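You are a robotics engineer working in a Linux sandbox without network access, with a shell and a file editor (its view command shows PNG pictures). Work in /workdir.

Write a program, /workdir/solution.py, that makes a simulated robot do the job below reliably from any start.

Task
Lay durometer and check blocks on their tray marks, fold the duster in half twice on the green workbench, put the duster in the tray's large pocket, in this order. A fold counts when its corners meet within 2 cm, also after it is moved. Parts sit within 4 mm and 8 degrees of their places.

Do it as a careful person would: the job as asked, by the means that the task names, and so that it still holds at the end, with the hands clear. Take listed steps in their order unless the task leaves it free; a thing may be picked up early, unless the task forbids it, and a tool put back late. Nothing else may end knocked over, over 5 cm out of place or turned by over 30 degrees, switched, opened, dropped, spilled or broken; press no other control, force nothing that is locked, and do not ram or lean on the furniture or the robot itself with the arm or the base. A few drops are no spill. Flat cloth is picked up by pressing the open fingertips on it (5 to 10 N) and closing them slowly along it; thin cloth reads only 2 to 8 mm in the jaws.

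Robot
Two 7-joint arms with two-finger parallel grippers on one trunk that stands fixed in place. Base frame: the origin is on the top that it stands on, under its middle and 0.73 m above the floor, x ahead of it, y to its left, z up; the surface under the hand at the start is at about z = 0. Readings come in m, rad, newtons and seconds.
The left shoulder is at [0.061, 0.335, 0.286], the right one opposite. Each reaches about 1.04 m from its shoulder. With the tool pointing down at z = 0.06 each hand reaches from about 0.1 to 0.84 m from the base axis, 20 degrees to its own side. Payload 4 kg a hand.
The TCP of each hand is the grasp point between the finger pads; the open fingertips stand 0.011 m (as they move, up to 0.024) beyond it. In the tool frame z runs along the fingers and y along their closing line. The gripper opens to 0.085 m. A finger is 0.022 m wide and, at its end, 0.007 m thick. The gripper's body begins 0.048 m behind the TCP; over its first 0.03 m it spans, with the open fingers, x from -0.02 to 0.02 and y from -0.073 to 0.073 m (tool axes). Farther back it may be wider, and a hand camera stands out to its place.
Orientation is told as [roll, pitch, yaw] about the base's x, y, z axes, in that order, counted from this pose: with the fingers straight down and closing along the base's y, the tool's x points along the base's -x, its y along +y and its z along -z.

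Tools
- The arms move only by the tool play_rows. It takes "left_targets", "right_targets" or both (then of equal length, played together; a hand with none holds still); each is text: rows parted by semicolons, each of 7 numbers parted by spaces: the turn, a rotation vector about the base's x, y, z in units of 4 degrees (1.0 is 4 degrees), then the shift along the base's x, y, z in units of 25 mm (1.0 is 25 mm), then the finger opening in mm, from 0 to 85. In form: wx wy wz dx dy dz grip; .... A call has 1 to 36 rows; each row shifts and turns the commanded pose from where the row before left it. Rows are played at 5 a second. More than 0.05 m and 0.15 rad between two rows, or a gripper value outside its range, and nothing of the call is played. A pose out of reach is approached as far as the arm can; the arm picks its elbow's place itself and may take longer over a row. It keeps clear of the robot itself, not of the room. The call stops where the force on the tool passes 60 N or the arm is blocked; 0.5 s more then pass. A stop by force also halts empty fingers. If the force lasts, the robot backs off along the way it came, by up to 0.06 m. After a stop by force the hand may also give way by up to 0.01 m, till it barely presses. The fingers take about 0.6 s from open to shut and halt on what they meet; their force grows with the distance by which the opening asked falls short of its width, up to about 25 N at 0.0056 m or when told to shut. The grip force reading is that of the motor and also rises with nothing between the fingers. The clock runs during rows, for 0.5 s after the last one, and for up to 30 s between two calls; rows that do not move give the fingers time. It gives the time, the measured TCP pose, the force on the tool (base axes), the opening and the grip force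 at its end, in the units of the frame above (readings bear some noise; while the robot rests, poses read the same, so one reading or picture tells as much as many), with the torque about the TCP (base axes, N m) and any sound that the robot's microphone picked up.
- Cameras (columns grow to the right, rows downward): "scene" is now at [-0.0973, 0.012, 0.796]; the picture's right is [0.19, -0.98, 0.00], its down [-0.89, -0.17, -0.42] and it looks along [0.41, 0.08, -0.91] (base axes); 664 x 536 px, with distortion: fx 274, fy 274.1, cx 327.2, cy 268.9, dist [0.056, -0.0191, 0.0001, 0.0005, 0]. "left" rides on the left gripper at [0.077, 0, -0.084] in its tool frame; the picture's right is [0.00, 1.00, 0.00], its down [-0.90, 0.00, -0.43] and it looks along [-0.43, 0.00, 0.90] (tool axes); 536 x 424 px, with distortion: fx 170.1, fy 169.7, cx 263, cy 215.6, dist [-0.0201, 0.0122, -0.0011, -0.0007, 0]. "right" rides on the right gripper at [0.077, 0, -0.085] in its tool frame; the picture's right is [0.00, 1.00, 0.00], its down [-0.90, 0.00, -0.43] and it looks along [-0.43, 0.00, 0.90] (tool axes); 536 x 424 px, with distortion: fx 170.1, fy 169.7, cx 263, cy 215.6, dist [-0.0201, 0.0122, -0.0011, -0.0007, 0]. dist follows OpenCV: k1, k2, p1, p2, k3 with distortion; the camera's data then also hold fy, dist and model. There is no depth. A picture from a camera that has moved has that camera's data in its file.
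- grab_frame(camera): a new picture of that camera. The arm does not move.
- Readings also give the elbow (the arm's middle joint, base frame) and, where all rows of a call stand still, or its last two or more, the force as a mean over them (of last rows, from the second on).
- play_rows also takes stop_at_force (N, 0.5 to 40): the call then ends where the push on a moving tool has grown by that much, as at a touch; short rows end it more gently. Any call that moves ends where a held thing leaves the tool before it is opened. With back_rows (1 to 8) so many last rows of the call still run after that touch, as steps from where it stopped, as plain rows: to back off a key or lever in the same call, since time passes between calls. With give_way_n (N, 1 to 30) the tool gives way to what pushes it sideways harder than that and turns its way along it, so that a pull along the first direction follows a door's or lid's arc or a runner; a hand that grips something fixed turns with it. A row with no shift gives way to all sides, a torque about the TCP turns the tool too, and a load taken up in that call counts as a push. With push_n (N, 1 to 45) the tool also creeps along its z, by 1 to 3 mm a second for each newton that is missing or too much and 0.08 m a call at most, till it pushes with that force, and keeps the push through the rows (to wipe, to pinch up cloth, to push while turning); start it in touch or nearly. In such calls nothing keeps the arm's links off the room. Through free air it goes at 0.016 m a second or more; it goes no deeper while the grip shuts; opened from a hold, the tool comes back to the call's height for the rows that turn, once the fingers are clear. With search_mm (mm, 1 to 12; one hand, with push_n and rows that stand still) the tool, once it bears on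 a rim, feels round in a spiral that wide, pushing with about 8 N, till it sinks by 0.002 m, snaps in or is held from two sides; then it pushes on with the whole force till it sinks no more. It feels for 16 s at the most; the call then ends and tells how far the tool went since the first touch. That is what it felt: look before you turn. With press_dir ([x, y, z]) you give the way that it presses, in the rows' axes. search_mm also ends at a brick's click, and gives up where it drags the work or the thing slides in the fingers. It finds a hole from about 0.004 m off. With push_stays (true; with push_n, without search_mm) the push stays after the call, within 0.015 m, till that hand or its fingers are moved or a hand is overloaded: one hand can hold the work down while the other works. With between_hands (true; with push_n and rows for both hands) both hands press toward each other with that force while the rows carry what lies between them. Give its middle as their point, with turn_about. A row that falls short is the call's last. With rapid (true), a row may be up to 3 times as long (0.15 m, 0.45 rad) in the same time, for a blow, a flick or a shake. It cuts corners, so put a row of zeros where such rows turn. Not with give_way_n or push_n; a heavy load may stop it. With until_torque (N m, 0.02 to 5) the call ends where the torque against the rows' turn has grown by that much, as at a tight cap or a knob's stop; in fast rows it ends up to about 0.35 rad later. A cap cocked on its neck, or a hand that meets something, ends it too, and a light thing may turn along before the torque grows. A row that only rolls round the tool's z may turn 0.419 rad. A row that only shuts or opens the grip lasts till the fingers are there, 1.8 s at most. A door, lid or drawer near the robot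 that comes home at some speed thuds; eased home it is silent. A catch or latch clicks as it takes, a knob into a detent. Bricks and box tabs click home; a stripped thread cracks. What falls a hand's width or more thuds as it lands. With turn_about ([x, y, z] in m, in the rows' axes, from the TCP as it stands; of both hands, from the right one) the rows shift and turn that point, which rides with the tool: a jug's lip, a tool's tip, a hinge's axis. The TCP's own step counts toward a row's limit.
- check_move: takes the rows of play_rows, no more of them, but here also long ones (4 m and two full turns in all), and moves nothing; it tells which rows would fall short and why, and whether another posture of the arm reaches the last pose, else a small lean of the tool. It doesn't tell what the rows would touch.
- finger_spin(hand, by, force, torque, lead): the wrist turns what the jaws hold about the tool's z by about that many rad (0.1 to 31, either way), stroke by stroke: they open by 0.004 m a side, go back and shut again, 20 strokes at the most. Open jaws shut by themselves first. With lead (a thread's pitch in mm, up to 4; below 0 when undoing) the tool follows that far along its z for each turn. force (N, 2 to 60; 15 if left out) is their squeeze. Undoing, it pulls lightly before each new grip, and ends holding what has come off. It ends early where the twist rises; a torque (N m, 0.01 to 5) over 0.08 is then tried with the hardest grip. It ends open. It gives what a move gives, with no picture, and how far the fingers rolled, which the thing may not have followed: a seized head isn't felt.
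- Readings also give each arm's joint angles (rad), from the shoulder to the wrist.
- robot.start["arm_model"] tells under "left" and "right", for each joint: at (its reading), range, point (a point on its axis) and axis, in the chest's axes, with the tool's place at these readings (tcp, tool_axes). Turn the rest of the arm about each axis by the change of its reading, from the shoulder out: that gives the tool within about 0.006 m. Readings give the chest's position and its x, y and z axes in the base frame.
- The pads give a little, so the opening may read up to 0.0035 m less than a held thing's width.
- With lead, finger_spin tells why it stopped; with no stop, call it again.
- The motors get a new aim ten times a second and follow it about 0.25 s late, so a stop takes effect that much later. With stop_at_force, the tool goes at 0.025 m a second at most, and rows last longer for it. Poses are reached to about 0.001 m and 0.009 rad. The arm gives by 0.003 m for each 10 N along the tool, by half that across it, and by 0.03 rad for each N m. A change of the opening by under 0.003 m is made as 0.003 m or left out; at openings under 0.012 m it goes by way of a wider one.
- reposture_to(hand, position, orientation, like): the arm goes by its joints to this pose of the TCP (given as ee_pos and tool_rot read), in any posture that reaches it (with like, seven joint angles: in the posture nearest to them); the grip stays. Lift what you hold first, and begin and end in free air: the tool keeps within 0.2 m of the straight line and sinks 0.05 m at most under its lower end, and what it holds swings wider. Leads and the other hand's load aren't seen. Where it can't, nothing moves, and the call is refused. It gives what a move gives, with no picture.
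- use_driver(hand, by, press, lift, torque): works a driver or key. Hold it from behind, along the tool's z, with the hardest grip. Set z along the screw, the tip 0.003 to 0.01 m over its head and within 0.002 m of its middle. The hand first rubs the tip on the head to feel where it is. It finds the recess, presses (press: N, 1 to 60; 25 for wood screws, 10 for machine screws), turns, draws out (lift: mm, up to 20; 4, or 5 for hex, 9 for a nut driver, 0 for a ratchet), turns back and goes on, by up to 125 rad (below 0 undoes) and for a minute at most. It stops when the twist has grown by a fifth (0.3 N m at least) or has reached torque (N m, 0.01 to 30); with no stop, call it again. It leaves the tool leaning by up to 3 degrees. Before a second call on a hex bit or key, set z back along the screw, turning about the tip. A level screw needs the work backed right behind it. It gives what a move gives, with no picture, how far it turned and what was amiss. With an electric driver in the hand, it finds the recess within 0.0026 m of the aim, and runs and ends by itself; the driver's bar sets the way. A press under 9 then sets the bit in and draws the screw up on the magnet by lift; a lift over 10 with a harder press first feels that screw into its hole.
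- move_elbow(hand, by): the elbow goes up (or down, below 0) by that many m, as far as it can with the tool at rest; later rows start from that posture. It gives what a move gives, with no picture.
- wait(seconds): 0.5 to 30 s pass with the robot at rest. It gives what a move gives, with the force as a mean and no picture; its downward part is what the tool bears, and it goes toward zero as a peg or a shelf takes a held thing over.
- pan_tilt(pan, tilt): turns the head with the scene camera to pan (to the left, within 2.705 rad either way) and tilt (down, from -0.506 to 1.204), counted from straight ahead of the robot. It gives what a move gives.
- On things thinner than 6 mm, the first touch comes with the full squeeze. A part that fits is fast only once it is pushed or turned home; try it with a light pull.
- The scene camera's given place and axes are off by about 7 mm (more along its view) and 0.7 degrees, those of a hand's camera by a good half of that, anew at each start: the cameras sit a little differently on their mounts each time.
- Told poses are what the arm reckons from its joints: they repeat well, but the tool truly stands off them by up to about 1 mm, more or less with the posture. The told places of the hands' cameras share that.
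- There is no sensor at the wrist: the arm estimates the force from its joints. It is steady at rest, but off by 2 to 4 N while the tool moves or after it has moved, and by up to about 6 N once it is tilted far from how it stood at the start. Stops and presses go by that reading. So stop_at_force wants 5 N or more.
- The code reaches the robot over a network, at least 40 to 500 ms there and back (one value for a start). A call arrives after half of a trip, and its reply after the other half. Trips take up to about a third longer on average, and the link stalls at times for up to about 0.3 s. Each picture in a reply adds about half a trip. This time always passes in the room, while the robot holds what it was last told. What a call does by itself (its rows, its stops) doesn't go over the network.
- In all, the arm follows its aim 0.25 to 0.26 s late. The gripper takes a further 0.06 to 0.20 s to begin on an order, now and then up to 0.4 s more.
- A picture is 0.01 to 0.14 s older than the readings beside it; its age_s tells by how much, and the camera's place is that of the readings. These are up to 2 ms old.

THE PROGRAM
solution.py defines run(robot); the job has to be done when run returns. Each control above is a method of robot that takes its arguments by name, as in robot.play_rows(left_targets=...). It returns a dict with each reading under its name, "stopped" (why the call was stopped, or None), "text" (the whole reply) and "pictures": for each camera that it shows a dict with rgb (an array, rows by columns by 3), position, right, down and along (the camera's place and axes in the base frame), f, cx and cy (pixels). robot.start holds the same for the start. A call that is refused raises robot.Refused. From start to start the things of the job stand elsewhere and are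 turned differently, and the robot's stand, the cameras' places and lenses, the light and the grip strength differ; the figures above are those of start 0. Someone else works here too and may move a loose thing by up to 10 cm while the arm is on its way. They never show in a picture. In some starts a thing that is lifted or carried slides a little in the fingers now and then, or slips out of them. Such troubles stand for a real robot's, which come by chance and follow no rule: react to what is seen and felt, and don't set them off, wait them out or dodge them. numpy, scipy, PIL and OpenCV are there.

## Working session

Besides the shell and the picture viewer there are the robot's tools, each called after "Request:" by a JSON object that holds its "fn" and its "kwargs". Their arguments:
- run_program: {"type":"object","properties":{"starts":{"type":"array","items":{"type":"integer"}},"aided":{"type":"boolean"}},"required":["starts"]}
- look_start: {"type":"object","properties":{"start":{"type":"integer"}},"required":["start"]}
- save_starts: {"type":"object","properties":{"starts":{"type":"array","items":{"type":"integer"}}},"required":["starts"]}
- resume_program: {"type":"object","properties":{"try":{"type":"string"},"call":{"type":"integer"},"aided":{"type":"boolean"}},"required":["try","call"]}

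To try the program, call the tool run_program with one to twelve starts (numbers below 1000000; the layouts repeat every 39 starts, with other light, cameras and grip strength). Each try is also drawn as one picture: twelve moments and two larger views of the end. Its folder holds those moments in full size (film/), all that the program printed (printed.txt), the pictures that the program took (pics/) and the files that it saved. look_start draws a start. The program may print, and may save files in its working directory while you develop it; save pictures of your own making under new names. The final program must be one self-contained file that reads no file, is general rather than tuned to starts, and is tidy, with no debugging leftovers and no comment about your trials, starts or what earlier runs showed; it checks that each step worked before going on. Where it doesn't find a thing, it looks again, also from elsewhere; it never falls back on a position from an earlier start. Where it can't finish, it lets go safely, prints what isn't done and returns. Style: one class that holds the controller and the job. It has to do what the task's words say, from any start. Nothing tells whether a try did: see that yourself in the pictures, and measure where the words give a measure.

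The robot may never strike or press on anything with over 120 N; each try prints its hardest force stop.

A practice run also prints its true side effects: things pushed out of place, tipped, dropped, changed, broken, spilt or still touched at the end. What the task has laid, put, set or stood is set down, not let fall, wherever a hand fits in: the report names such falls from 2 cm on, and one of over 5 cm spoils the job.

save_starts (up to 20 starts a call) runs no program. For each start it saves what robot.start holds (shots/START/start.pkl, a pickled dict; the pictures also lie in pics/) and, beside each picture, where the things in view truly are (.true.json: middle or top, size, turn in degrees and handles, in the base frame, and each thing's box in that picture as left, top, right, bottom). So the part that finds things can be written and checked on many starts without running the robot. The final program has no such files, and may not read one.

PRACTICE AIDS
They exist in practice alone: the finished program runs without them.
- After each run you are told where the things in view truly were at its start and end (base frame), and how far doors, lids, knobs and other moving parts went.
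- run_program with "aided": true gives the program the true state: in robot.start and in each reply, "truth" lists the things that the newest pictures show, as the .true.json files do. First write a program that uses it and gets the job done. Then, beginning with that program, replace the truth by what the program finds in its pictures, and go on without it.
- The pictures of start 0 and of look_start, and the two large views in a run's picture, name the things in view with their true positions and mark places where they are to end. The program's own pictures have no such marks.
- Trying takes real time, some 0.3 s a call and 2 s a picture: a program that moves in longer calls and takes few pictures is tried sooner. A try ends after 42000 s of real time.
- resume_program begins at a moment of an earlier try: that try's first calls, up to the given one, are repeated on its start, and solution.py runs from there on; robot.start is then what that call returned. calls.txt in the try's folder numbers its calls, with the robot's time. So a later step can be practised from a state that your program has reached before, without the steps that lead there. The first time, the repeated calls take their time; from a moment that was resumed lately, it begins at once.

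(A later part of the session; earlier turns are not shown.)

```bash
cd /workdir && ls -la . src dev runs | head -150
```

```text
.:
total 104
drwxr-xr-x  9 agent agent  4096 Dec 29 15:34 .
drwxr-xr-x 22 root  root   4096 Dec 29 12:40 ..
drwxr-xr-x  2 agent agent  4096 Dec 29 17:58 dev
drwxr-xr-x  2 agent agent  4096 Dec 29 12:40 pics
drwxr-xr-x 61 agent agent  4096 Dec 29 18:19 runs
drwxr-xr-x 41 agent agent  4096 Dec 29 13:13 shots
-rw-r--r--  1 agent agent 57558 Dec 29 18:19 solution.py
drwxr-xr-x  2 agent agent  4096 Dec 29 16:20 src
drwxr-xr-x  3 agent agent  4096 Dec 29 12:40 start0
drwxr-xr-x  2 agent agent  4096 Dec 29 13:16 v

dev:
total 160
drwxr-xr-x 2 agent agent  4096 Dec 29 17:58 .
drwxr-xr-x 9 agent agent  4096 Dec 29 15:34 ..
-rw-r--r-- 1 agent agent  5609 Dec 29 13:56 base.py
-rw-r--r-- 1 agent agent  3568 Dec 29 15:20 cl.py
-rw-r--r-- 1 agent agent   410 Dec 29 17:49 crop.py
-rw-r--r-- 1 agent agent   289 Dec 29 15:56 ds.py
-rw-r--r-- 1 agent agent  2099 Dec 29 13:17 e1.py
-rw-r--r-- 1 agent agent  1218 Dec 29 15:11 e10.py
-rw-r--r-- 1 agent agent  1358 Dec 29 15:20 e11.py
-rw-r--r-- 1 agent agent  3093 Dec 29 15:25 e12.py
-rw-r--r-- 1 agent agent  1943 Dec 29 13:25 e2.py
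-rw-r--r-- 1 agent agent  2952 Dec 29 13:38 e3.py
-rw-r--r-- 1 agent agent   765 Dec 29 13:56 e4.py
-rw-r--r-- 1 agent agent  1392 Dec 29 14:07 e5.py
-rw-r--r-- 1 agent agent  2104 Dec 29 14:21 e6.py
-rw-r--r-- 1 agent agent  2073 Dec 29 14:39 e7.py
-rw-r--r-- 1 agent agent  3224 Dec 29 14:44 e8.py
-rw-r--r-- 1 agent agent  1134 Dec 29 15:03 e9.py
-rw-r--r-- 1 agent agent   958 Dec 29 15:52 enh.py
-rw-r--r-- 1 agent agent  1229 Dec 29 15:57 fing.py
-rw-r--r-- 1 agent agent   972 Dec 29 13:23 geo.py
-rw-r--r-- 1 agent agent  1268 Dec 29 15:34 hooks.py
-rw-r--r-- 1 agent agent   309 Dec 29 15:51 jaw.py
-rw-r--r-- 1 agent agent   776 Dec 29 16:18 lib.py
-rw-r--r-- 1 agent agent   534 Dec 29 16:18 lv.py
-rwxr-xr-x 1 agent agent   119 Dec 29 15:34 mk.sh
-rw-r--r-- 1 agent agent   939 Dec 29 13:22 mont.py
-rw-r--r-- 1 agent agent  2722 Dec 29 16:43 p1.py
-rw-r--r-- 1 agent agent   668 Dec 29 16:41 t.py
-rw-r--r-- 1 agent agent  1838 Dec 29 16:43 t_lab.py
-rw-r--r-- 1 agent agent   979 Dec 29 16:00 t_over.py
-rw-r--r-- 1 agent agent   654 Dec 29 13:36 view.py
-rw-r--r-- 1 agent agent  1968 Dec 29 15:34 x1.py
-rw-r--r-- 1 agent agent  1541 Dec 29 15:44 x2.py
-rw-r--r-- 1 agent agent  3114 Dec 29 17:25 x3.py
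-rw-r--r-- 1 agent agent 10886 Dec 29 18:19 x4.py
-rw-r--r-- 1 agent agent   771 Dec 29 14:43 zoom.py

runs:
total 244
drwxr-xr-x 61 agent agent 4096 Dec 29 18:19 .
drwxr-xr-x  9 agent agent 4096 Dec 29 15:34 ..
drwxr-xr-x  3 agent agent 4096 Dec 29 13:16 003_start3
drwxr-xr-x  4 agent agent 4096 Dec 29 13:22 004_start0
drwxr-xr-x  4 agent agent 4096 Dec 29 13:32 005_start10
drwxr-xr-x  4 agent agent 4096 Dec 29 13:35 005_start20
drwxr-xr-x  4 agent agent 4096 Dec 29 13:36 005_start31
drwxr-xr-x  4 agent agent 4096 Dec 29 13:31 005_start5
drwxr-xr-x  4 agent agent 4096 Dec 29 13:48 006_start1
drwxr-xr-x  4 agent agent 4096 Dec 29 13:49 006_start11
drwxr-xr-x  4 agent agent 4096 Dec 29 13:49 006_start14
drwxr-xr-x  4 agent agent 4096 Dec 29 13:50 006_start22
drwxr-xr-x  4 agent agent 4096 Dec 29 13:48 006_start23
drwxr-xr-x  4 agent agent 4096 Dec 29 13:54 006_start25
drwxr-xr-x  4 agent agent 4096 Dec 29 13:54 006_start31
drwxr-xr-x  4 agent agent 4096 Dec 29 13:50 006_start7
drwxr-xr-x  4 agent agent 4096 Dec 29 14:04 007_start1
drwxr-xr-x  4 agent agent 4096 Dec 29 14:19 008_start1
drwxr-xr-x  4 agent agent 4096 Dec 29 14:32 009_start1
drwxr-xr-x  4 agent agent 4096 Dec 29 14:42 010_start1
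drwxr-xr-x  4 agent agent 4096 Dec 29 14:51 011_start1
drwxr-xr-x  4 agent agent 4096 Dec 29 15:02 012_start1
drwxr-xr-x  4 agent agent 4096 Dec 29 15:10 013_start1
drwxr-xr-x  4 agent agent 4096 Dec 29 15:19 014_start1
drwxr-xr-x  4 agent agent 4096 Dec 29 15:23 015_start1
drwxr-xr-x  4 agent agent 4096 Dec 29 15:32 016_start1
drwxr-xr-x  4 agent agent 4096 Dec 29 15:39 017_start1
drwxr-xr-x  4 agent agent 4096 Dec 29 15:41 018_start1
drwxr-xr-x  4 agent agent 4096 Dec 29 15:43 019_start1
drwxr-xr-x  4 agent agent 4096 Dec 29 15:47 020_start1
drwxr-xr-x  4 agent agent 4096 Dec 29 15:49 021_start1
drwxr-xr-x  4 agent agent 4096 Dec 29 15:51 022_start1
drwxr-xr-x  4 agent agent 4096 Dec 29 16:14 023_start0
drwxr-xr-x  4 agent agent 4096 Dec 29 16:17 023_start1
drwxr-xr-x  4 agent agent 4096 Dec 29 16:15 023_start28
drwxr-xr-x  4 agent agent 4096 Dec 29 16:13 023_start9
drwxr-xr-x  4 agent agent 4096 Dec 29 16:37 024_start0
drwxr-xr-x  4 agent agent 4096 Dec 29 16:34 024_start1
drwxr-xr-x  4 agent agent 4096 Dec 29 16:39 024_start28
drwxr-xr-x  4 agent agent 4096 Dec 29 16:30 024_start9
drwxr-xr-x  4 agent agent 4096 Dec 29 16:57 025_start13
drwxr-xr-x  4 agent agent 4096 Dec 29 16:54 025_start23
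drwxr-xr-x  4 agent agent 4096 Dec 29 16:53 025_start31
drwxr-xr-x  4 agent agent 4096 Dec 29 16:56 025_start36
drwxr-xr-x  4 agent agent 4096 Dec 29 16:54 025_start38
drwxr-xr-x  4 agent agent 4096 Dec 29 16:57 025_start4
drwxr-xr-x  4 agent agent 4096 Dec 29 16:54 025_start7
drwxr-xr-x  4 agent agent 4096 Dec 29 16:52 025_start9
drwxr-xr-x  4 agent agent 4096 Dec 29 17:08 026_start1
drwxr-xr-x  4 agent agent 4096 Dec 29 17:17 027_start1
drwxr-xr-x  4 agent agent 4096 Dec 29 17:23 028_start1
drwxr-xr-x  4 agent agent 4096 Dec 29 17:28 029_start1
drwxr-xr-x  4 agent agent 4096 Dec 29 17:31 030_start1
drwxr-xr-x  4 agent agent 4096 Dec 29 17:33 031_start1
drwxr-xr-x  4 agent agent 4096 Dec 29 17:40 032_start1
drwxr-xr-x  4 agent agent 4096 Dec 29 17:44 033_start1
drwxr-xr-x  4 agent agent 4096 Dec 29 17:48 034_start1
drwxr-xr-x  4 agent agent 4096 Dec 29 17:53 035_start1
drwxr-xr-x  4 agent agent 4096 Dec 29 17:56 036_start1
drwxr-xr-x  4 agent agent 4096 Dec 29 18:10 037_start1
drwxr-xr-x  4 agent agent 4096 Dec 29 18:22 038_start1

src:
total 56
drwxr-xr-x 2 agent agent  4096 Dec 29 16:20 .
drwxr-xr-x 9 agent agent  4096 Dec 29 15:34 ..
-rw-r--r-- 1 agent agent  7330 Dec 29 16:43 a_head.py
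-rw-r--r-- 1 agent agent  7909 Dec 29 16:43 c_motion.py
-rw-r--r-- 1 agent agent 14740 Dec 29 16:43 d_vision.py
-rw-r--r-- 1 agent agent 15395 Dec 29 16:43 e_parts.py
```

```bash
cd /workdir && cat src/a_head.py src/c_motion.py
```

```text
import math
from collections import namedtuple

import cv2
import numpy as np
from scipy.optimize import least_squares
from scipy.spatial.transform import Rotation

PI = math.pi
HANDS = ("left", "right")
DOWN = np.diag([-1.0, 1.0, -1.0])
UP = np.array([0.0, 0.0, 1.0])
LEVEL = np.zeros(2)

# The robot
SHOULDER = {"left": np.array([0.061, 0.335, 0.286]), "right": np.array([0.061, -0.335, 0.286])}
POSTS = np.array([[0.0, 0.0], [0.061, 0.335], [0.061, -0.335]])
UPPER_ARM, FOREARM, TOOL = 0.421, 0.314, 0.31
FINGER = 0.007
CAMERA_OFFSET = 0.077
CRUISE, CARRY = 0.11, 0.042
PARKING = {"left": np.array([0.42, 0.44, 0.22]), "right": np.array([0.33, -0.60, 0.22])}

# The parts. Their own x runs along the label or from the dial to the foot; the jaws close across it.
Shape = namedtuple("Shape", "height width grip_along grip_height radius")
BLOCK = Shape(0.020, 0.030, 0.0, 0.0095, 0.022)
SHAPES = {"durometer": Shape(0.024, 0.026, 0.011, 0.004, 0.057), "yellow": BLOCK, "red": BLOCK, "blue": BLOCK}
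BLOCKS = ("yellow", "red", "blue")
DIAL_RADIUS, DIAL_OFFSET = 0.023, 0.0265

# The tray. Its x runs along the row of marks and its y from the marks to the pocket.
TRAY_HALF = np.array([0.125, 0.155])
POCKET_FLOOR, RECESS_FLOOR = 0.008, 0.011
MARKS = {"durometer": (-0.055, -0.107), "yellow": (0.020, -0.107), "red": (0.0585, -0.107), "blue": (0.097, -0.107)}
POCKET, POCKET_HALF = np.array([0.0, 0.043]), np.array([0.117, 0.104])

# Ranges of hue, saturation and value in pictures balanced so that the bench has BENCH_RGB.
BENCH_RGB = np.array([0.53, 0.59, 0.43])
COLOURS = {
    "green": ((62, 115), (0.13, 0.50), (0.20, 2.0)),
    "orange": ((17, 37), (0.62, 1.0), (0.12, 2.0)),
    "yellow": ((40, 60), (0.55, 1.0), (0.22, 2.0)),
    "red": ((-15, 18), (0.50, 1.0), (0.12, 2.0)),
    "blue": ((190, 240), (0.25, 1.0), (0.10, 2.0)),
    "teal": ((124, 190), (0.15, 1.0), (0.10, 0.6)),
    "neck": ((105, 195), (0.13, 1.0), (0.10, 0.8)),
    "white": ((-60, 300), (0.0, 0.33), (0.55, 2.0)),
    "dark": ((-60, 300), (0.0, 1.0), (0.0, 0.40)),
}

View = namedtuple("View", "rgb place axes lens")
Plan = namedtuple("Plan", "grid rgb hsv seen step")
Place = namedtuple("Place", "point angle base")
Grasp = namedtuple("Grasp", "hand yaw pitch final")
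Hold = namedtuple("Hold", "hand name pitch offset turn")


def wrap(angle, period=2 * PI):
    return (angle + period / 2) % period - period / 2


def unit(vector):
    vector = np.asarray(vector, float)
    return vector / max(np.linalg.norm(vector), 1e-9)


def distance(a, b):
    return np.linalg.norm(np.asarray(a)[..., :2] - np.asarray(b)[..., :2], axis=-1)


def heading(vector):
    return math.atan2(vector[1], vector[0])


def towards(angle):
    return np.array([math.cos(angle), math.sin(angle)])


def normal(vector):
    return np.array([-vector[1], vector[0]])


def frame(angle):
    """Rows: the two level axes of something that is turned by this angle."""
    return np.array([towards(angle), normal(towards(angle))])


def at(point, z):
    return np.array([point[0], point[1], z])


def outside(points, corners):
    """About how far the points lie outside the convex hull of the corners; below 0 inside."""
    corners = np.asarray(corners)
    hull = corners[cv2.convexHull(corners.astype(np.float32), returnPoints=False)[:, 0]]
    sides = np.roll(hull, -1, axis=0) - hull
    normals = np.stack([sides[:, 1], -sides[:, 0]], 1) / np.maximum(np.linalg.norm(sides, axis=1), 1e-9)[:, None]
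    return (np.asarray(points)[..., :2] @ normals.T - (hull * normals).sum(1)).max(-1)


def rectangle(centre, half, angle):
    return centre + (np.array([[1, 1], [-1, 1], [-1, -1], [1, -1]]) * half) @ frame(angle)


def tip_depth(opening):
    """How far the fingertips stand beyond the TCP at this opening (mm)."""
    return 0.024 - 0.013 * (opening / 85.0) ** 2.3


def attitude(yaw, tilt):
    """Tool axes for a turn about the vertical followed by a lean (a level rotation vector)."""
    return (Rotation.from_rotvec([tilt[0], tilt[1], 0]) * Rotation.from_rotvec([0, 0, yaw])).as_matrix() @ DOWN


def way(position=None, yaw=None, grip=None, tilt=None):
    """A waypoint. What is left out stays as it is; the lean is then the least that reaches."""
    return position, yaw, grip, tilt


def project(view, points):
    """The pixels at which points of the base frame appear."""
    local = (points - view.place) @ view.axes.T
    depth = np.maximum(local[..., 2], 1e-3)
    x, y = np.clip(local[..., 0] / depth, -2.5, 2.5), np.clip(local[..., 1] / depth, -2.5, 2.5)
    fx, fy, cx, cy, k1, k2, p1, p2, k3 = view.lens
    r2 = x * x + y * y
    radial = 1 + r2 * (k1 + r2 * (k2 + r2 * k3))
    pixels = np.stack([fx * (x * radial + 2 * p1 * x * y + p2 * (r2 + 2 * x * x)) + cx,
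                       fy * (y * radial + 2 * p2 * x * y + p1 * (r2 + 2 * y * y)) + cy], -1)
    return np.where((r2 < 3.6)[..., None], pixels, -1.0)


def along_ray(view, points, z_from, z_to):
    """Where the lines of sight through points at one height pass another height."""
    return view.place[:2] + (points - view.place[:2]) * (view.place[2] - z_to) / (view.place[2] - z_from)


def plan_view(view, centre, half, z, step):
    """The picture redrawn as a map of the level plane at height z."""
    half = np.broadcast_to(half, 2)
    xs, ys = (centre[k] + np.arange(-half[k], half[k], step) for k in (0, 1))
    grid = np.stack(np.meshgrid(xs, ys, indexing="ij"), -1)
    pixels = project(view, np.dstack([grid, np.full(grid.shape[:2], z)])).astype(np.float32)
    rgb = cv2.remap(view.rgb, pixels, None, cv2.INTER_LINEAR)
    hsv = cv2.cvtColor(rgb, cv2.COLOR_RGB2HSV)
    hsv[..., 0] = (hsv[..., 0] + 60) % 360 - 60
    seen = ((pixels > 1) & (pixels < np.array(view.rgb.shape[1::-1]) - 2)).all(-1)
    return Plan(grid, rgb, hsv, seen, step)


def coloured(plan, *colours):
    mask = np.zeros_like(plan.seen)
    for colour in colours:
        low, high = np.array(COLOURS[colour]).T
        mask |= ((plan.hsv >= low) & (plan.hsv <= high)).all(-1)
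    return mask & plan.seen


def grown(plan, mask, by):
    """The mask widened by a length, or narrowed if that is below 0."""
    size = 2 * max(1, round(abs(by) / plan.step)) + 1
    kernel = cv2.getStructuringElement(cv2.MORPH_ELLIPSE, (size, size))
    return (cv2.dilate if by > 0 else cv2.erode)(mask.astype(np.uint8), kernel) > 0


def patches(plan, mask, least, most=np.inf):
    """The connected patches of a mask whose area lies between the limits, holes filled, largest first."""
    contours = cv2.findContours(mask.astype(np.uint8), cv2.RETR_EXTERNAL, cv2.CHAIN_APPROX_NONE)[0]
    areas = [(cv2.contourArea(contour) + len(contour) / 2) * plan.step ** 2 for contour in contours]
    return [cv2.drawContours(np.zeros(mask.shape, np.uint8), contours, int(k), 1, -1) > 0
            for k in np.argsort(areas)[::-1] if least <= areas[k] <= most]


def rim(plan, patch):
    return patch & ~grown(plan, patch, -plan.step)


def share_around(plan, patch, mask, near=0.003, far=0.010):
    """Which share of the patch's surroundings the mask covers."""
    return mask[grown(plan, patch, far) & ~grown(plan, patch, near)].mean()


def main_axis(points, weights=None):
    return np.linalg.eigh(np.cov(points.T, aweights=weights))[1][:, 1]


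class Setback(Exception):
    """A step did not work out as it should."""


class Job:
    def __init__(self, robot):
        self.robot = robot
        self.state = dict(robot.start)
        self.grip = {hand: min(85.0, 1000 * robot.start[hand + "_width"]) for hand in HANDS}
        self.aim = {}
        self.mounts = {camera: np.zeros(6) for camera in robot.start["pictures"]}
        self.gains = {camera: self.balance(camera, picture) for camera, picture in robot.start["pictures"].items()}
        self.calibrated = set()
        self.bench = self.tray = self.heap = self.sight = self.hold = None
        self.places = {}

    # ------------------------------------------------------------------ arms

    def position(self, hand):
        return np.array(self.state[hand + "_ee_pos"])

    def width(self, hand):
        return self.state[hand + "_width"]

    def azimuth(self, hand, point):
        return heading(np.asarray(point)[:2] - SHOULDER[hand][:2])

    def radius(self, hand, point):
        return distance(point, SHOULDER[hand])

    def pose(self, hand):
        """Position, yaw and lean. The yaw is unwrapped so that it follows the last joint."""
        turn = Rotation.from_euler("xyz", self.state[hand + "_tool_rot"]).as_matrix()
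        tilt = unit(np.cross(UP, turn[:, 2])) * math.acos(min(1.0, turn[2, 2]))
        yaw = heading((Rotation.from_rotvec(-tilt).as_matrix() @ turn)[:, 0])
        position = self.position(hand)
        azimuth = self.azimuth(hand, position)
        forearm = heading(position + TOOL * turn[:, 2] - self.state[hand + "_elbow"])
        roll = self.state[hand + "_joint angles"][6]
        guess = PI + azimuth + wrap(forearm - azimuth) + (-roll if hand == "left" else roll)
        return np.array([*position, guess + wrap(yaw - guess), tilt[0], tilt[1]])

    def easy_yaw(self, hand, point):
        """The yaw at which the last joint is in the middle of its range."""
        return self.azimuth(hand, point) + PI + (-0.35 if hand == "left" else 0.35)

    def yaw_for(self, hand, point, yaw, period=PI):
        """Of the equivalent yaws, one well within the wrist's range and near the present one."""
        easy, now = self.easy_yaw(hand, point), self.pose(hand)[3]
        choices = [yaw + k * period for k in range(-8, 9)]
        return min(choices, key=lambda y: abs(y - now) + 20 * max(0.0, abs(y - easy) - 2.15))

    def strain(self, hand, position, tilt):
        """How far the wrist is outside the range that the arm reaches with ease, 0 inside."""
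        along = attitude(0.0, tilt)[:, 2]
        wrist = np.asarray(position) - TOOL * along - SHOULDER[hand]
        level, span = math.hypot(wrist[0], wrist[1]), np.linalg.norm(wrist)
        bend = (span ** 2 + FOREARM ** 2 - UPPER_ARM ** 2) / (2 * span * FOREARM)
        slope = math.atan2(wrist[2], level) - math.acos(np.clip(bend, -1, 1))
        forearm = at(unit(wrist[:2]) * math.cos(slope), math.sin(slope))
        kink = math.acos(np.clip(forearm @ along, -1, 1))
        return max(0.0, 0.262 - span, span - 0.70, 0.2 * (kink - 1.85))

    def lean(self, hand, position, axis=None):
        """The least lean about the given level axis (else away from the shoulder) that reaches."""
        if axis is None:
            axis = -normal(towards(self.azimuth(hand, position)))
        tilts = [sign * angle * axis for angle in np.arange(0, 1.0, 0.02) for sign in (1, -1)]
        strains = []
        for tilt in tilts:
            strains.append(self.strain(hand, position[:3], tilt))
            if strains[-1] == 0:
                break
        return tilts[int(np.argmin(strains))]

    def move(self, paths, step=0.045, turn=0.135, hold=0, pressing=False, **options):
        """Takes the hands through their waypoints together. True if they came to the last ones.

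        A hand that presses on something lags its aim, so its rows count from that aim.
        """
        paths = {hand: path if isinstance(path, list) else [path] for hand, path in paths.items()}
        aim = {hand: self.aim[hand] if pressing else self.pose(hand) for hand in paths}
        rows = {hand: [] for hand in paths}
        for k in range(max(len(path) for path in paths.values())):
            goals, count = {}, 1
            for hand, path in paths.items():
                goal = aim[hand].copy()
                if k < len(path):
                    position, yaw, grip, tilt = path[k]
                    goal[:3] = goal[:3] if position is None else position
                    goal[3] = goal[3] if yaw is None else yaw
                    if tilt is not None or position is not None:
                        goal[4:] = self.lean(hand, goal) if tilt is None else tilt
                    self.grip[hand] = self.grip[hand] if grip is None else grip
                goals[hand], change = goal, goal - aim[hand]
                length = step[k] if isinstance(step, list) else step
                count = max(count, math.ceil(np.linalg.norm(change[:3]) / length),
                            math.ceil(np.linalg.norm(change[3:]) / turn))
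            for hand, goal in goals.items():
                poses = np.linspace(aim[hand], goal, count + 1)
                for a, b in zip(poses, poses[1:]):
                    spin = Rotation.from_matrix(attitude(b[3], b[4:]) @ attitude(a[3], a[4:]).T).as_rotvec()
                    rows[hand].append([*np.degrees(spin) / 4, *(b[:3] - a[:3]) / 0.025, self.grip[hand]])
                aim[hand] = goal
        for hand in rows:
            rows[hand] += [[0] * 6 + [self.grip[hand]]] * hold
        self.aim.update(aim)
        return self.play(rows, **options) and all(self.arrived(hand) for hand in paths)

    def play(self, rows, **options):
        for first in range(0, len(next(iter(rows.values()))), 36):
            targets = {hand + "_targets": ";".join(" ".join("%.4f" % v for v in row) for row in part[first:first + 36])
                       for hand, part in rows.items()}
            self.state.update(self.robot.play_rows(**targets, **options))
            if self.state["stopped"]:
                return False
        return True

    def arrived(self, hand):
        miss = self.pose(hand) - self.aim[hand]
        return np.linalg.norm(miss[:3]) < 0.008 and np.abs(miss[3:]).max() < 0.06


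    def line(self, hand, start, goal, yaw_from, yaw_to):
        """Positions and yaws along a straight line, on which the last joint turns evenly."""
        points = np.linspace(start, goal, math.ceil(distance(start, goal) / 0.09) + 2)[:, :3]
        twists = np.linspace(yaw_from - self.easy_yaw(hand, start), yaw_to - self.easy_yaw(hand, goal), len(points))
        return [(point, self.easy_yaw(hand, point) + twist) for point, twist in zip(points, twists)][1:]

    def travel(self, goals):
        """Takes empty hands to their waypoints, above everything that lies on the bench."""
        paths = {}
        for hand, (position, yaw, grip, tilt) in goals.items():
            now = self.pose(hand)
            floor = CRUISE if distance(now, position) > 0.12 else min(CRUISE, position[2])
            start, end = at(now, max(now[2], floor)), at(position, max(position[2], floor))
            stations = self.line(hand, start, end, now[3], now[3] if yaw is None else yaw)[:-1]
            paths[hand] = [way(start, tilt=now[4:])] * int(start[2] > now[2] + 0.035)
            paths[hand] += [way(point, turn, grip) for point, turn in stations] + [way(position, yaw, grip, tilt)]
        return not paths or self.move(paths, step=0.049, turn=0.145, hold=1)

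    def twist(self, hand):
        return self.pose(hand)[3] - self.easy_yaw(hand, self.position(hand))

    def parking(self, *hands):
        """Waypoints out of the way, for those of the hands that are not there yet."""
        return {hand: way(PARKING[hand], self.easy_yaw(hand, PARKING[hand]) + np.clip(self.twist(hand), -1.5, 1.5))
                for hand in hands if np.linalg.norm(self.position(hand) - PARKING[hand]) > 0.02}
```

```bash
cd /workdir && cat src/d_vision.py
```

```text
    # --------------------------------------------------------------- cameras

    def view(self, camera, picture, gain=1.0):
        """A picture with its camera's pose, corrected by what is known of the mount."""
        axes = Rotation.from_matrix([picture["right"], picture["down"], picture["along"]])
        mount = self.mounts[camera]
        lens = [picture["f"], picture.get("fy", picture["f"]), picture["cx"], picture["cy"], *picture.get("dist", [0] * 5)]
        return View((picture["rgb"] * (gain / 255)).astype(np.float32), picture["position"] + axes.inv().apply(mount[:3]),
                    (Rotation.from_rotvec(mount[3:]) * axes).as_matrix(), lens)

    def look(self, camera):
        return self.view(camera, self.robot.grab_frame(camera=camera)["pictures"][camera], self.gains[camera])

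    def balance(self, camera, picture):
        """The gains that give the bench its standard colour in this camera."""
        plan = plan_view(self.view(camera, picture), (0.3, 0.0), (0.2, 0.4), 0.0, 0.005)
        red, green, blue = np.moveaxis(plan.rgb, -1, 0)
        return BENCH_RGB / np.median(plan.rgb[(green > 0.93 * red) & (green > 1.12 * blue) & (green > 0.2)], axis=0)

    def viewpoint(self, hand, point, z, yaw=None, ahead=CAMERA_OFFSET):
        """A waypoint at height z from which the point lies so far beside the tool's axis, on the camera's side."""
        now, axis, options = self.pose(hand)[3], -normal(towards(self.azimuth(hand, point))), []
        for turn in self.easy_yaw(hand, point) + np.linspace(-2.2, 2.2, 15) if yaw is None else [yaw]:
            for lean in sorted(np.arange(-0.7, 0.71, 0.1), key=abs):
                axes = attitude(turn, lean * axis)
                beside = at(point, 0.0) - ahead * axes[:, 0]
                position = beside + axes[:, 2] * (z - beside[2]) / axes[2, 2]
                strain = self.strain(hand, position, lean * axis)
                options.append((100 * strain + abs(lean) + 0.1 * abs(turn - now), way(position, turn, None, lean * axis)))
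                if strain == 0:
                    break
        return min(options, key=lambda option: option[0])[1]

    def look_at(self, hand, point, z, yaw=None, ahead=CAMERA_OFFSET):
        """Takes a picture of the point with one hand, while the other makes room."""
        other = HANDS[hand == "left"]
        self.travel({hand: self.viewpoint(hand, point, z, yaw, ahead), **self.parking(other)})
        return self.look(hand)

    def calibrate(self, hand, point, z):
        """Finds how the hand's camera sits on its mount, from labels at height z seen from several sides."""
        easy, sightings = self.easy_yaw(hand, point), []
        stations = [(-1.9, 0.02, 0.10), (-0.9, 0.11, 0.08), (0.0, 0.02, 0.14), (0.9, 0.077, 0.08), (1.9, 0.05, 0.10)]
        for turn, ahead, height in stations[::1 if self.pose(hand)[3] < easy else -1]:
            view = self.look_at(hand, point, height, easy + turn, ahead)
            for colour in BLOCKS:
                label = self.label(view, colour, point, z, 0.055)
                if label is not None:
                    sightings.append((colour, view, view.axes @ (at(label, z) - view.place)))

        def misses(mount):
            hits = {}
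            for colour, view, ray in sightings:
                place = view.place + view.axes.T @ mount[:3]
                ray = view.axes.T @ Rotation.from_rotvec(mount[3:]).inv().apply(ray)
                hits.setdefault(colour, []).append(place[:2] + ray[:2] * (z - place[2]) / ray[2])
            return np.concatenate([(hit - np.mean(hit, axis=0)).ravel() for hit in hits.values()])

        if len(sightings) >= 4:
            doubt = np.array([0.003] * 3 + [0.005] * 3)
            fit = least_squares(lambda x: np.append(misses(x * doubt) / 0.0003, x), np.zeros(6), loss="soft_l1", f_scale=2)
            if np.median(np.abs(misses(fit.x * doubt))) < 0.0005:
                self.mounts[hand] += fit.x * doubt
                self.calibrated.add(hand)

    # ------------------------------------------------ finding parts and marks

    def lettered(self, view, colour, near, z, reach):
        """The nearest patch of a colour that bears white lettering: its map, its outline and its ink."""
        plan = plan_view(view, near, reach + 0.03, z, 0.001)
        found = patches(plan, grown(plan, grown(plan, coloured(plan, colour), -0.001), 0.001), 0.0003, 0.003)
        for patch in sorted(found, key=lambda patch: distance(plan.grid[patch].mean(0), near)):
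            middle = plan.grid[patch].mean(0)
            fine = plan_view(view, middle, 0.04, z, 0.0004)
            body = coloured(fine, colour) & (outside(fine.grid, plan.grid[patch]) < 0.003)
            body = grown(fine, grown(fine, body, -0.0005), 0.0005)
            if distance(middle, near) > reach or body.sum() < 1000:
                continue
            depth = -outside(fine.grid, fine.grid[rim(fine, body)])
            ground = np.median(fine.rgb[body], axis=0)
            pale = fine.rgb[..., ground.argmin()] / (fine.rgb[..., ground.argmax()] + 0.03)
            pale = (pale - np.median(pale[body])) * (depth > 0.0015)
            peak = np.percentile(pale[depth > 0.0015], 96)
            if peak > 0.18:
                return fine, rim(fine, depth > 0) & grown(fine, body, 0.001), np.clip(pale - 0.5 * peak, 0, peak / 2)
        return None

    def lettering(self, plan, ink):
        """The middle of a line of lettering and the line's direction."""
        points, weights = plan.grid[ink > 0], ink[ink > 0]
        inside = np.ones(len(points), bool)
        for _ in range(3):
            middle, axis = np.average(points[inside], axis=0, weights=weights[inside]), main_axis(points[inside], weights[inside])
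            inside = (np.abs((points - middle) @ frame(heading(axis)).T) < (0.016, 0.007)).all(1)
        return middle, heading(axis)

    def label(self, view, colour, near, z, reach):
        found = self.lettered(view, colour, near, z, reach)
        return self.lettering(found[0], found[2])[0] if found else None

    def square(self, view, colour, near, base, height, reach):
        """The place of a check block, or with no height of its mark, from its outline and lettering."""
        top = base + height
        found = self.lettered(view, colour, near, top, reach)
        if found is None:
            return None
        plan, outline, ink = found
        edge = plan.grid[outline]

        def misses(x):
            corners = rectangle(x[:2], BLOCK.width / 2, x[2])
            return np.append(outside(edge, np.vstack([corners, along_ray(view, corners, base, top)])) - x[3], 3 * x[3])

        middle, angle = self.lettering(plan, ink)
        fit = least_squares(misses, [*middle, angle, 0.0], x_scale=[1, 1, 50, 1], loss="cauchy", f_scale=0.0004)
        point, angle = fit.x[:2], fit.x[2]
        if np.median(np.abs(fit.fun)) > 0.001 or distance(point, middle) > 0.005:
            return None
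        # In a label such as "40 A" the space lies just past the middle.
        along, across = np.moveaxis((plan.grid - point) @ frame(angle).T, -1, 0)
        before, after = (ink[(np.abs(along - place) < 0.0015) & (np.abs(across) < 0.007)].sum() for place in (-0.0023, 0.0023))
        return Place(point, angle if before > after else wrap(angle + PI), base)

    def disc(self, view, centre, z):
        """The middle of a pale disc of the dial's size about here, if there is one."""
        spokes = np.array([towards(angle) for angle in np.linspace(0, 2 * PI, 90, endpoint=False)])
        radii = DIAL_RADIUS + np.arange(-0.003, 0.003, 0.0001)
        for _ in range(2):
            points = centre + spokes[:, None] * radii[:, None]
            pixels = project(view, np.dstack([points, np.full(points.shape[:2], z)])).astype(np.float32)
            pale = cv2.remap(view.rgb, pixels, None, cv2.INTER_CUBIC).min(-1)
            edge = points[np.arange(len(spokes)), 5 + (pale[:, :-10] - pale[:, 10:]).argmax(1)]
            fit = least_squares(lambda x: distance(edge, x) - x[2], [*centre, DIAL_RADIUS], loss="cauchy", f_scale=0.0002)
            centre = fit.x[:2]
        self.dbg2 = (np.mean(np.abs(fit.fun) < 0.0005), fit.x[2])
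        return centre if np.mean(np.abs(fit.fun) < 0.0005) > 0.55 else None

    def durometer(self, view, near, base, reach):
        """The durometer's place, from its dial and its neck."""
        top = base + SHAPES["durometer"].height
        plan = plan_view(view, near, reach + 0.08, top, 0.001)
        radii = np.hypot(*np.mgrid[-28:29, -28:29]) * plan.step
        face, ring = (radii < DIAL_RADIUS - 0.001) * 1.0, (np.abs(radii - DIAL_RADIUS - 0.003) < 0.002) * 1.0
        dial_like = cv2.filter2D(plan.rgb.min(-1), -1, face / face.sum() - ring / ring.sum())
        dial_like[distance(plan.grid, near) > reach + DIAL_OFFSET] = 0
        for _ in range(6):
            guess = plan.grid.reshape(-1, 2)[dial_like.argmax()]
            dial = self.disc(view, guess, top)
            axis = None if dial is None else self.neck(view, dial, base)
            if axis is not None:
                return Place(dial + DIAL_OFFSET * axis, heading(axis), base)
            dial_like[distance(plan.grid, guess) < 0.015] = 0
        return None

    def neck(self, view, dial, base):
        """The direction in which a teal neck leaves the dial. Its side shows too, so it is mapped at half its height."""
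        plan = plan_view(view, dial, 0.07, base + 0.013, 0.001)
        ring = (np.abs(distance(plan.grid, dial) - 0.047) < 0.011) & plan.seen
        red, green, blue = plan.rgb[ring].T
        teal = (green + blue - 2 * red) / (green + 0.1)
        teal = np.clip(teal - max(np.median(teal) + 0.05, 0.06), 0, 0.07) * coloured(plan, "neck")[ring]
        spokes = plan.grid[ring] - dial
        spokes /= np.linalg.norm(spokes, axis=1)[:, None]
        axis = max((towards(angle) for angle in np.arange(0, 2 * PI, 0.1)), key=lambda axis: teal[spokes @ axis > 0.96].sum())
        self.dbg3 = teal[spokes @ axis > 0.98].mean() if (spokes @ axis > 0.98).any() else 0
        if teal[spokes @ axis > 0.98].sum() < 12:
            return None
        return unit(teal[spokes @ axis > 0.87] @ spokes[spokes @ axis > 0.87])

    def keyhole(self, view, near, reach):
        """The place of the durometer's mark, from the disc and neck of its pale outline."""
        plan = plan_view(view, near, reach + 0.06, RECESS_FLOOR, 0.0007)
        for patch in patches(plan, coloured(plan, "white"), 0.0018, 0.004):
            depth = cv2.distanceTransform(patch.astype(np.uint8), cv2.DIST_L2, 5) * plan.step
            if abs(depth.max() - DIAL_RADIUS) > 0.003 or share_around(plan, patch, coloured(plan, "dark")) < 0.6:
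                continue
            disc = self.disc(view, plan.grid.reshape(-1, 2)[depth.argmax()], RECESS_FLOOR)
            neck = [] if disc is None else plan.grid[patch & (np.abs(distance(plan.grid, disc) - 0.036) < 0.008)]
            if len(neck) > 300:
                axis = unit(neck.mean(0) - disc)
                return Place(disc + DIAL_OFFSET * axis, heading(axis), RECESS_FLOOR)
        return None

    def part(self, view, name, near, base=0.0, reach=0.12):
        if name == "durometer":
            return self.durometer(view, near, base, reach)
        return self.square(view, name, near, base, BLOCK.height, reach)

    def mark(self, view, name, near, reach=0.12):
        if name == "durometer":
            return self.keyhole(view, near, reach)
        return self.square(view, name, near, RECESS_FLOOR, 0.0, reach)

    # ------------------------------------------------------------- overview

    def overview(self, view, z=0.01):
        return plan_view(view, (0.3, 0.0), (0.5, 0.85), z, 0.003)

    def find_bench(self, view):
        plan = self.overview(view, 0.0)
        red, green, blue = np.moveaxis(cv2.blur(plan.rgb, (3, 3)), -1, 0)
        top = grown(plan, (green - red > 0.036) & (green - blue > 0.1) & (green > 0.42), -0.009)
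        points = plan.grid[np.any(patches(plan, top, 0.015), axis=0)]
        self.bench = rectangle((points.min(0) + points.max(0)) / 2, np.ptp(points, axis=0) / 2 + 0.012, 0.0)

    def find_heap(self, view):
        """The outline of the duster, wherever it lies on the bench outside the tray."""
        plan = self.overview(view)
        cloth = coloured(plan, "orange") & (outside(plan.grid, self.bench) < 0.02)
        if self.tray:
            cloth &= outside(plan.grid, self.tray_outline()) > 0.015
        found = patches(plan, grown(plan, grown(plan, cloth, -0.003), 0.003), 0.005)
        if found:
            self.heap = cv2.convexHull(plan.grid[found[0]].astype(np.float32))[:, 0].astype(float)
        return bool(found)

    def find_tray(self, view):
        """Finds the tray by its three coloured marks, which lie in a row on the dark foam."""
        plan = self.overview(view, RECESS_FLOOR)
        on_bench = outside(plan.grid, self.bench) < 0.02
        spots = [[plan.grid[patch].mean(0) for patch in patches(plan, coloured(plan, colour) & on_bench, 0.00008, 0.002)]
                 for colour in BLOCKS]
        span = distance(MARKS["yellow"], MARKS["blue"])
        rows = [(abs(distance(first, last) - span) + distance((first + last) / 2, middle), middle, last - first)
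                for first in spots[0] for middle in spots[1] for last in spots[2]]
        if not rows or min(row[0] for row in rows) > 0.016:
            return False
        _, middle, axis = min(rows, key=lambda row: row[0])
        self.note_mark("red", Place(middle, heading(axis), RECESS_FLOOR))
        return True

    def note_mark(self, name, mark):
        self.tray = Place(mark.point - MARKS[name] @ frame(mark.angle), mark.angle, 0.0)

    def in_tray(self, point):
        return self.tray.point + point @ frame(self.tray.angle)

    def tray_outline(self):
        return rectangle(self.tray.point, TRAY_HALF, self.tray.angle)

    def candidates(self, view, name):
        """Where the part may lie, the likeliest place first."""
        plan = self.overview(view)
        mask = coloured(plan, name) if name in BLOCKS else coloured(plan, "teal") & ~grown(plan, coloured(plan, "blue"), 0.009)
        mask &= outside(plan.grid, self.bench) < 0.01
        green, found = coloured(plan, "green"), []
        for patch in patches(plan, mask, 0.0001, 0.004):
            point, area = plan.grid[patch].mean(0), patch.sum() * plan.step ** 2
            if distance(point, self.in_tray(MARKS[name])) > 0.025:
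                found.append((min(area / 0.0007, 1.0) * (0.15 + share_around(plan, patch, green, 0.006, 0.015)), point))
        return [point for score, point in sorted(found, key=lambda entry: -entry[0]) if score > 0.08]
```

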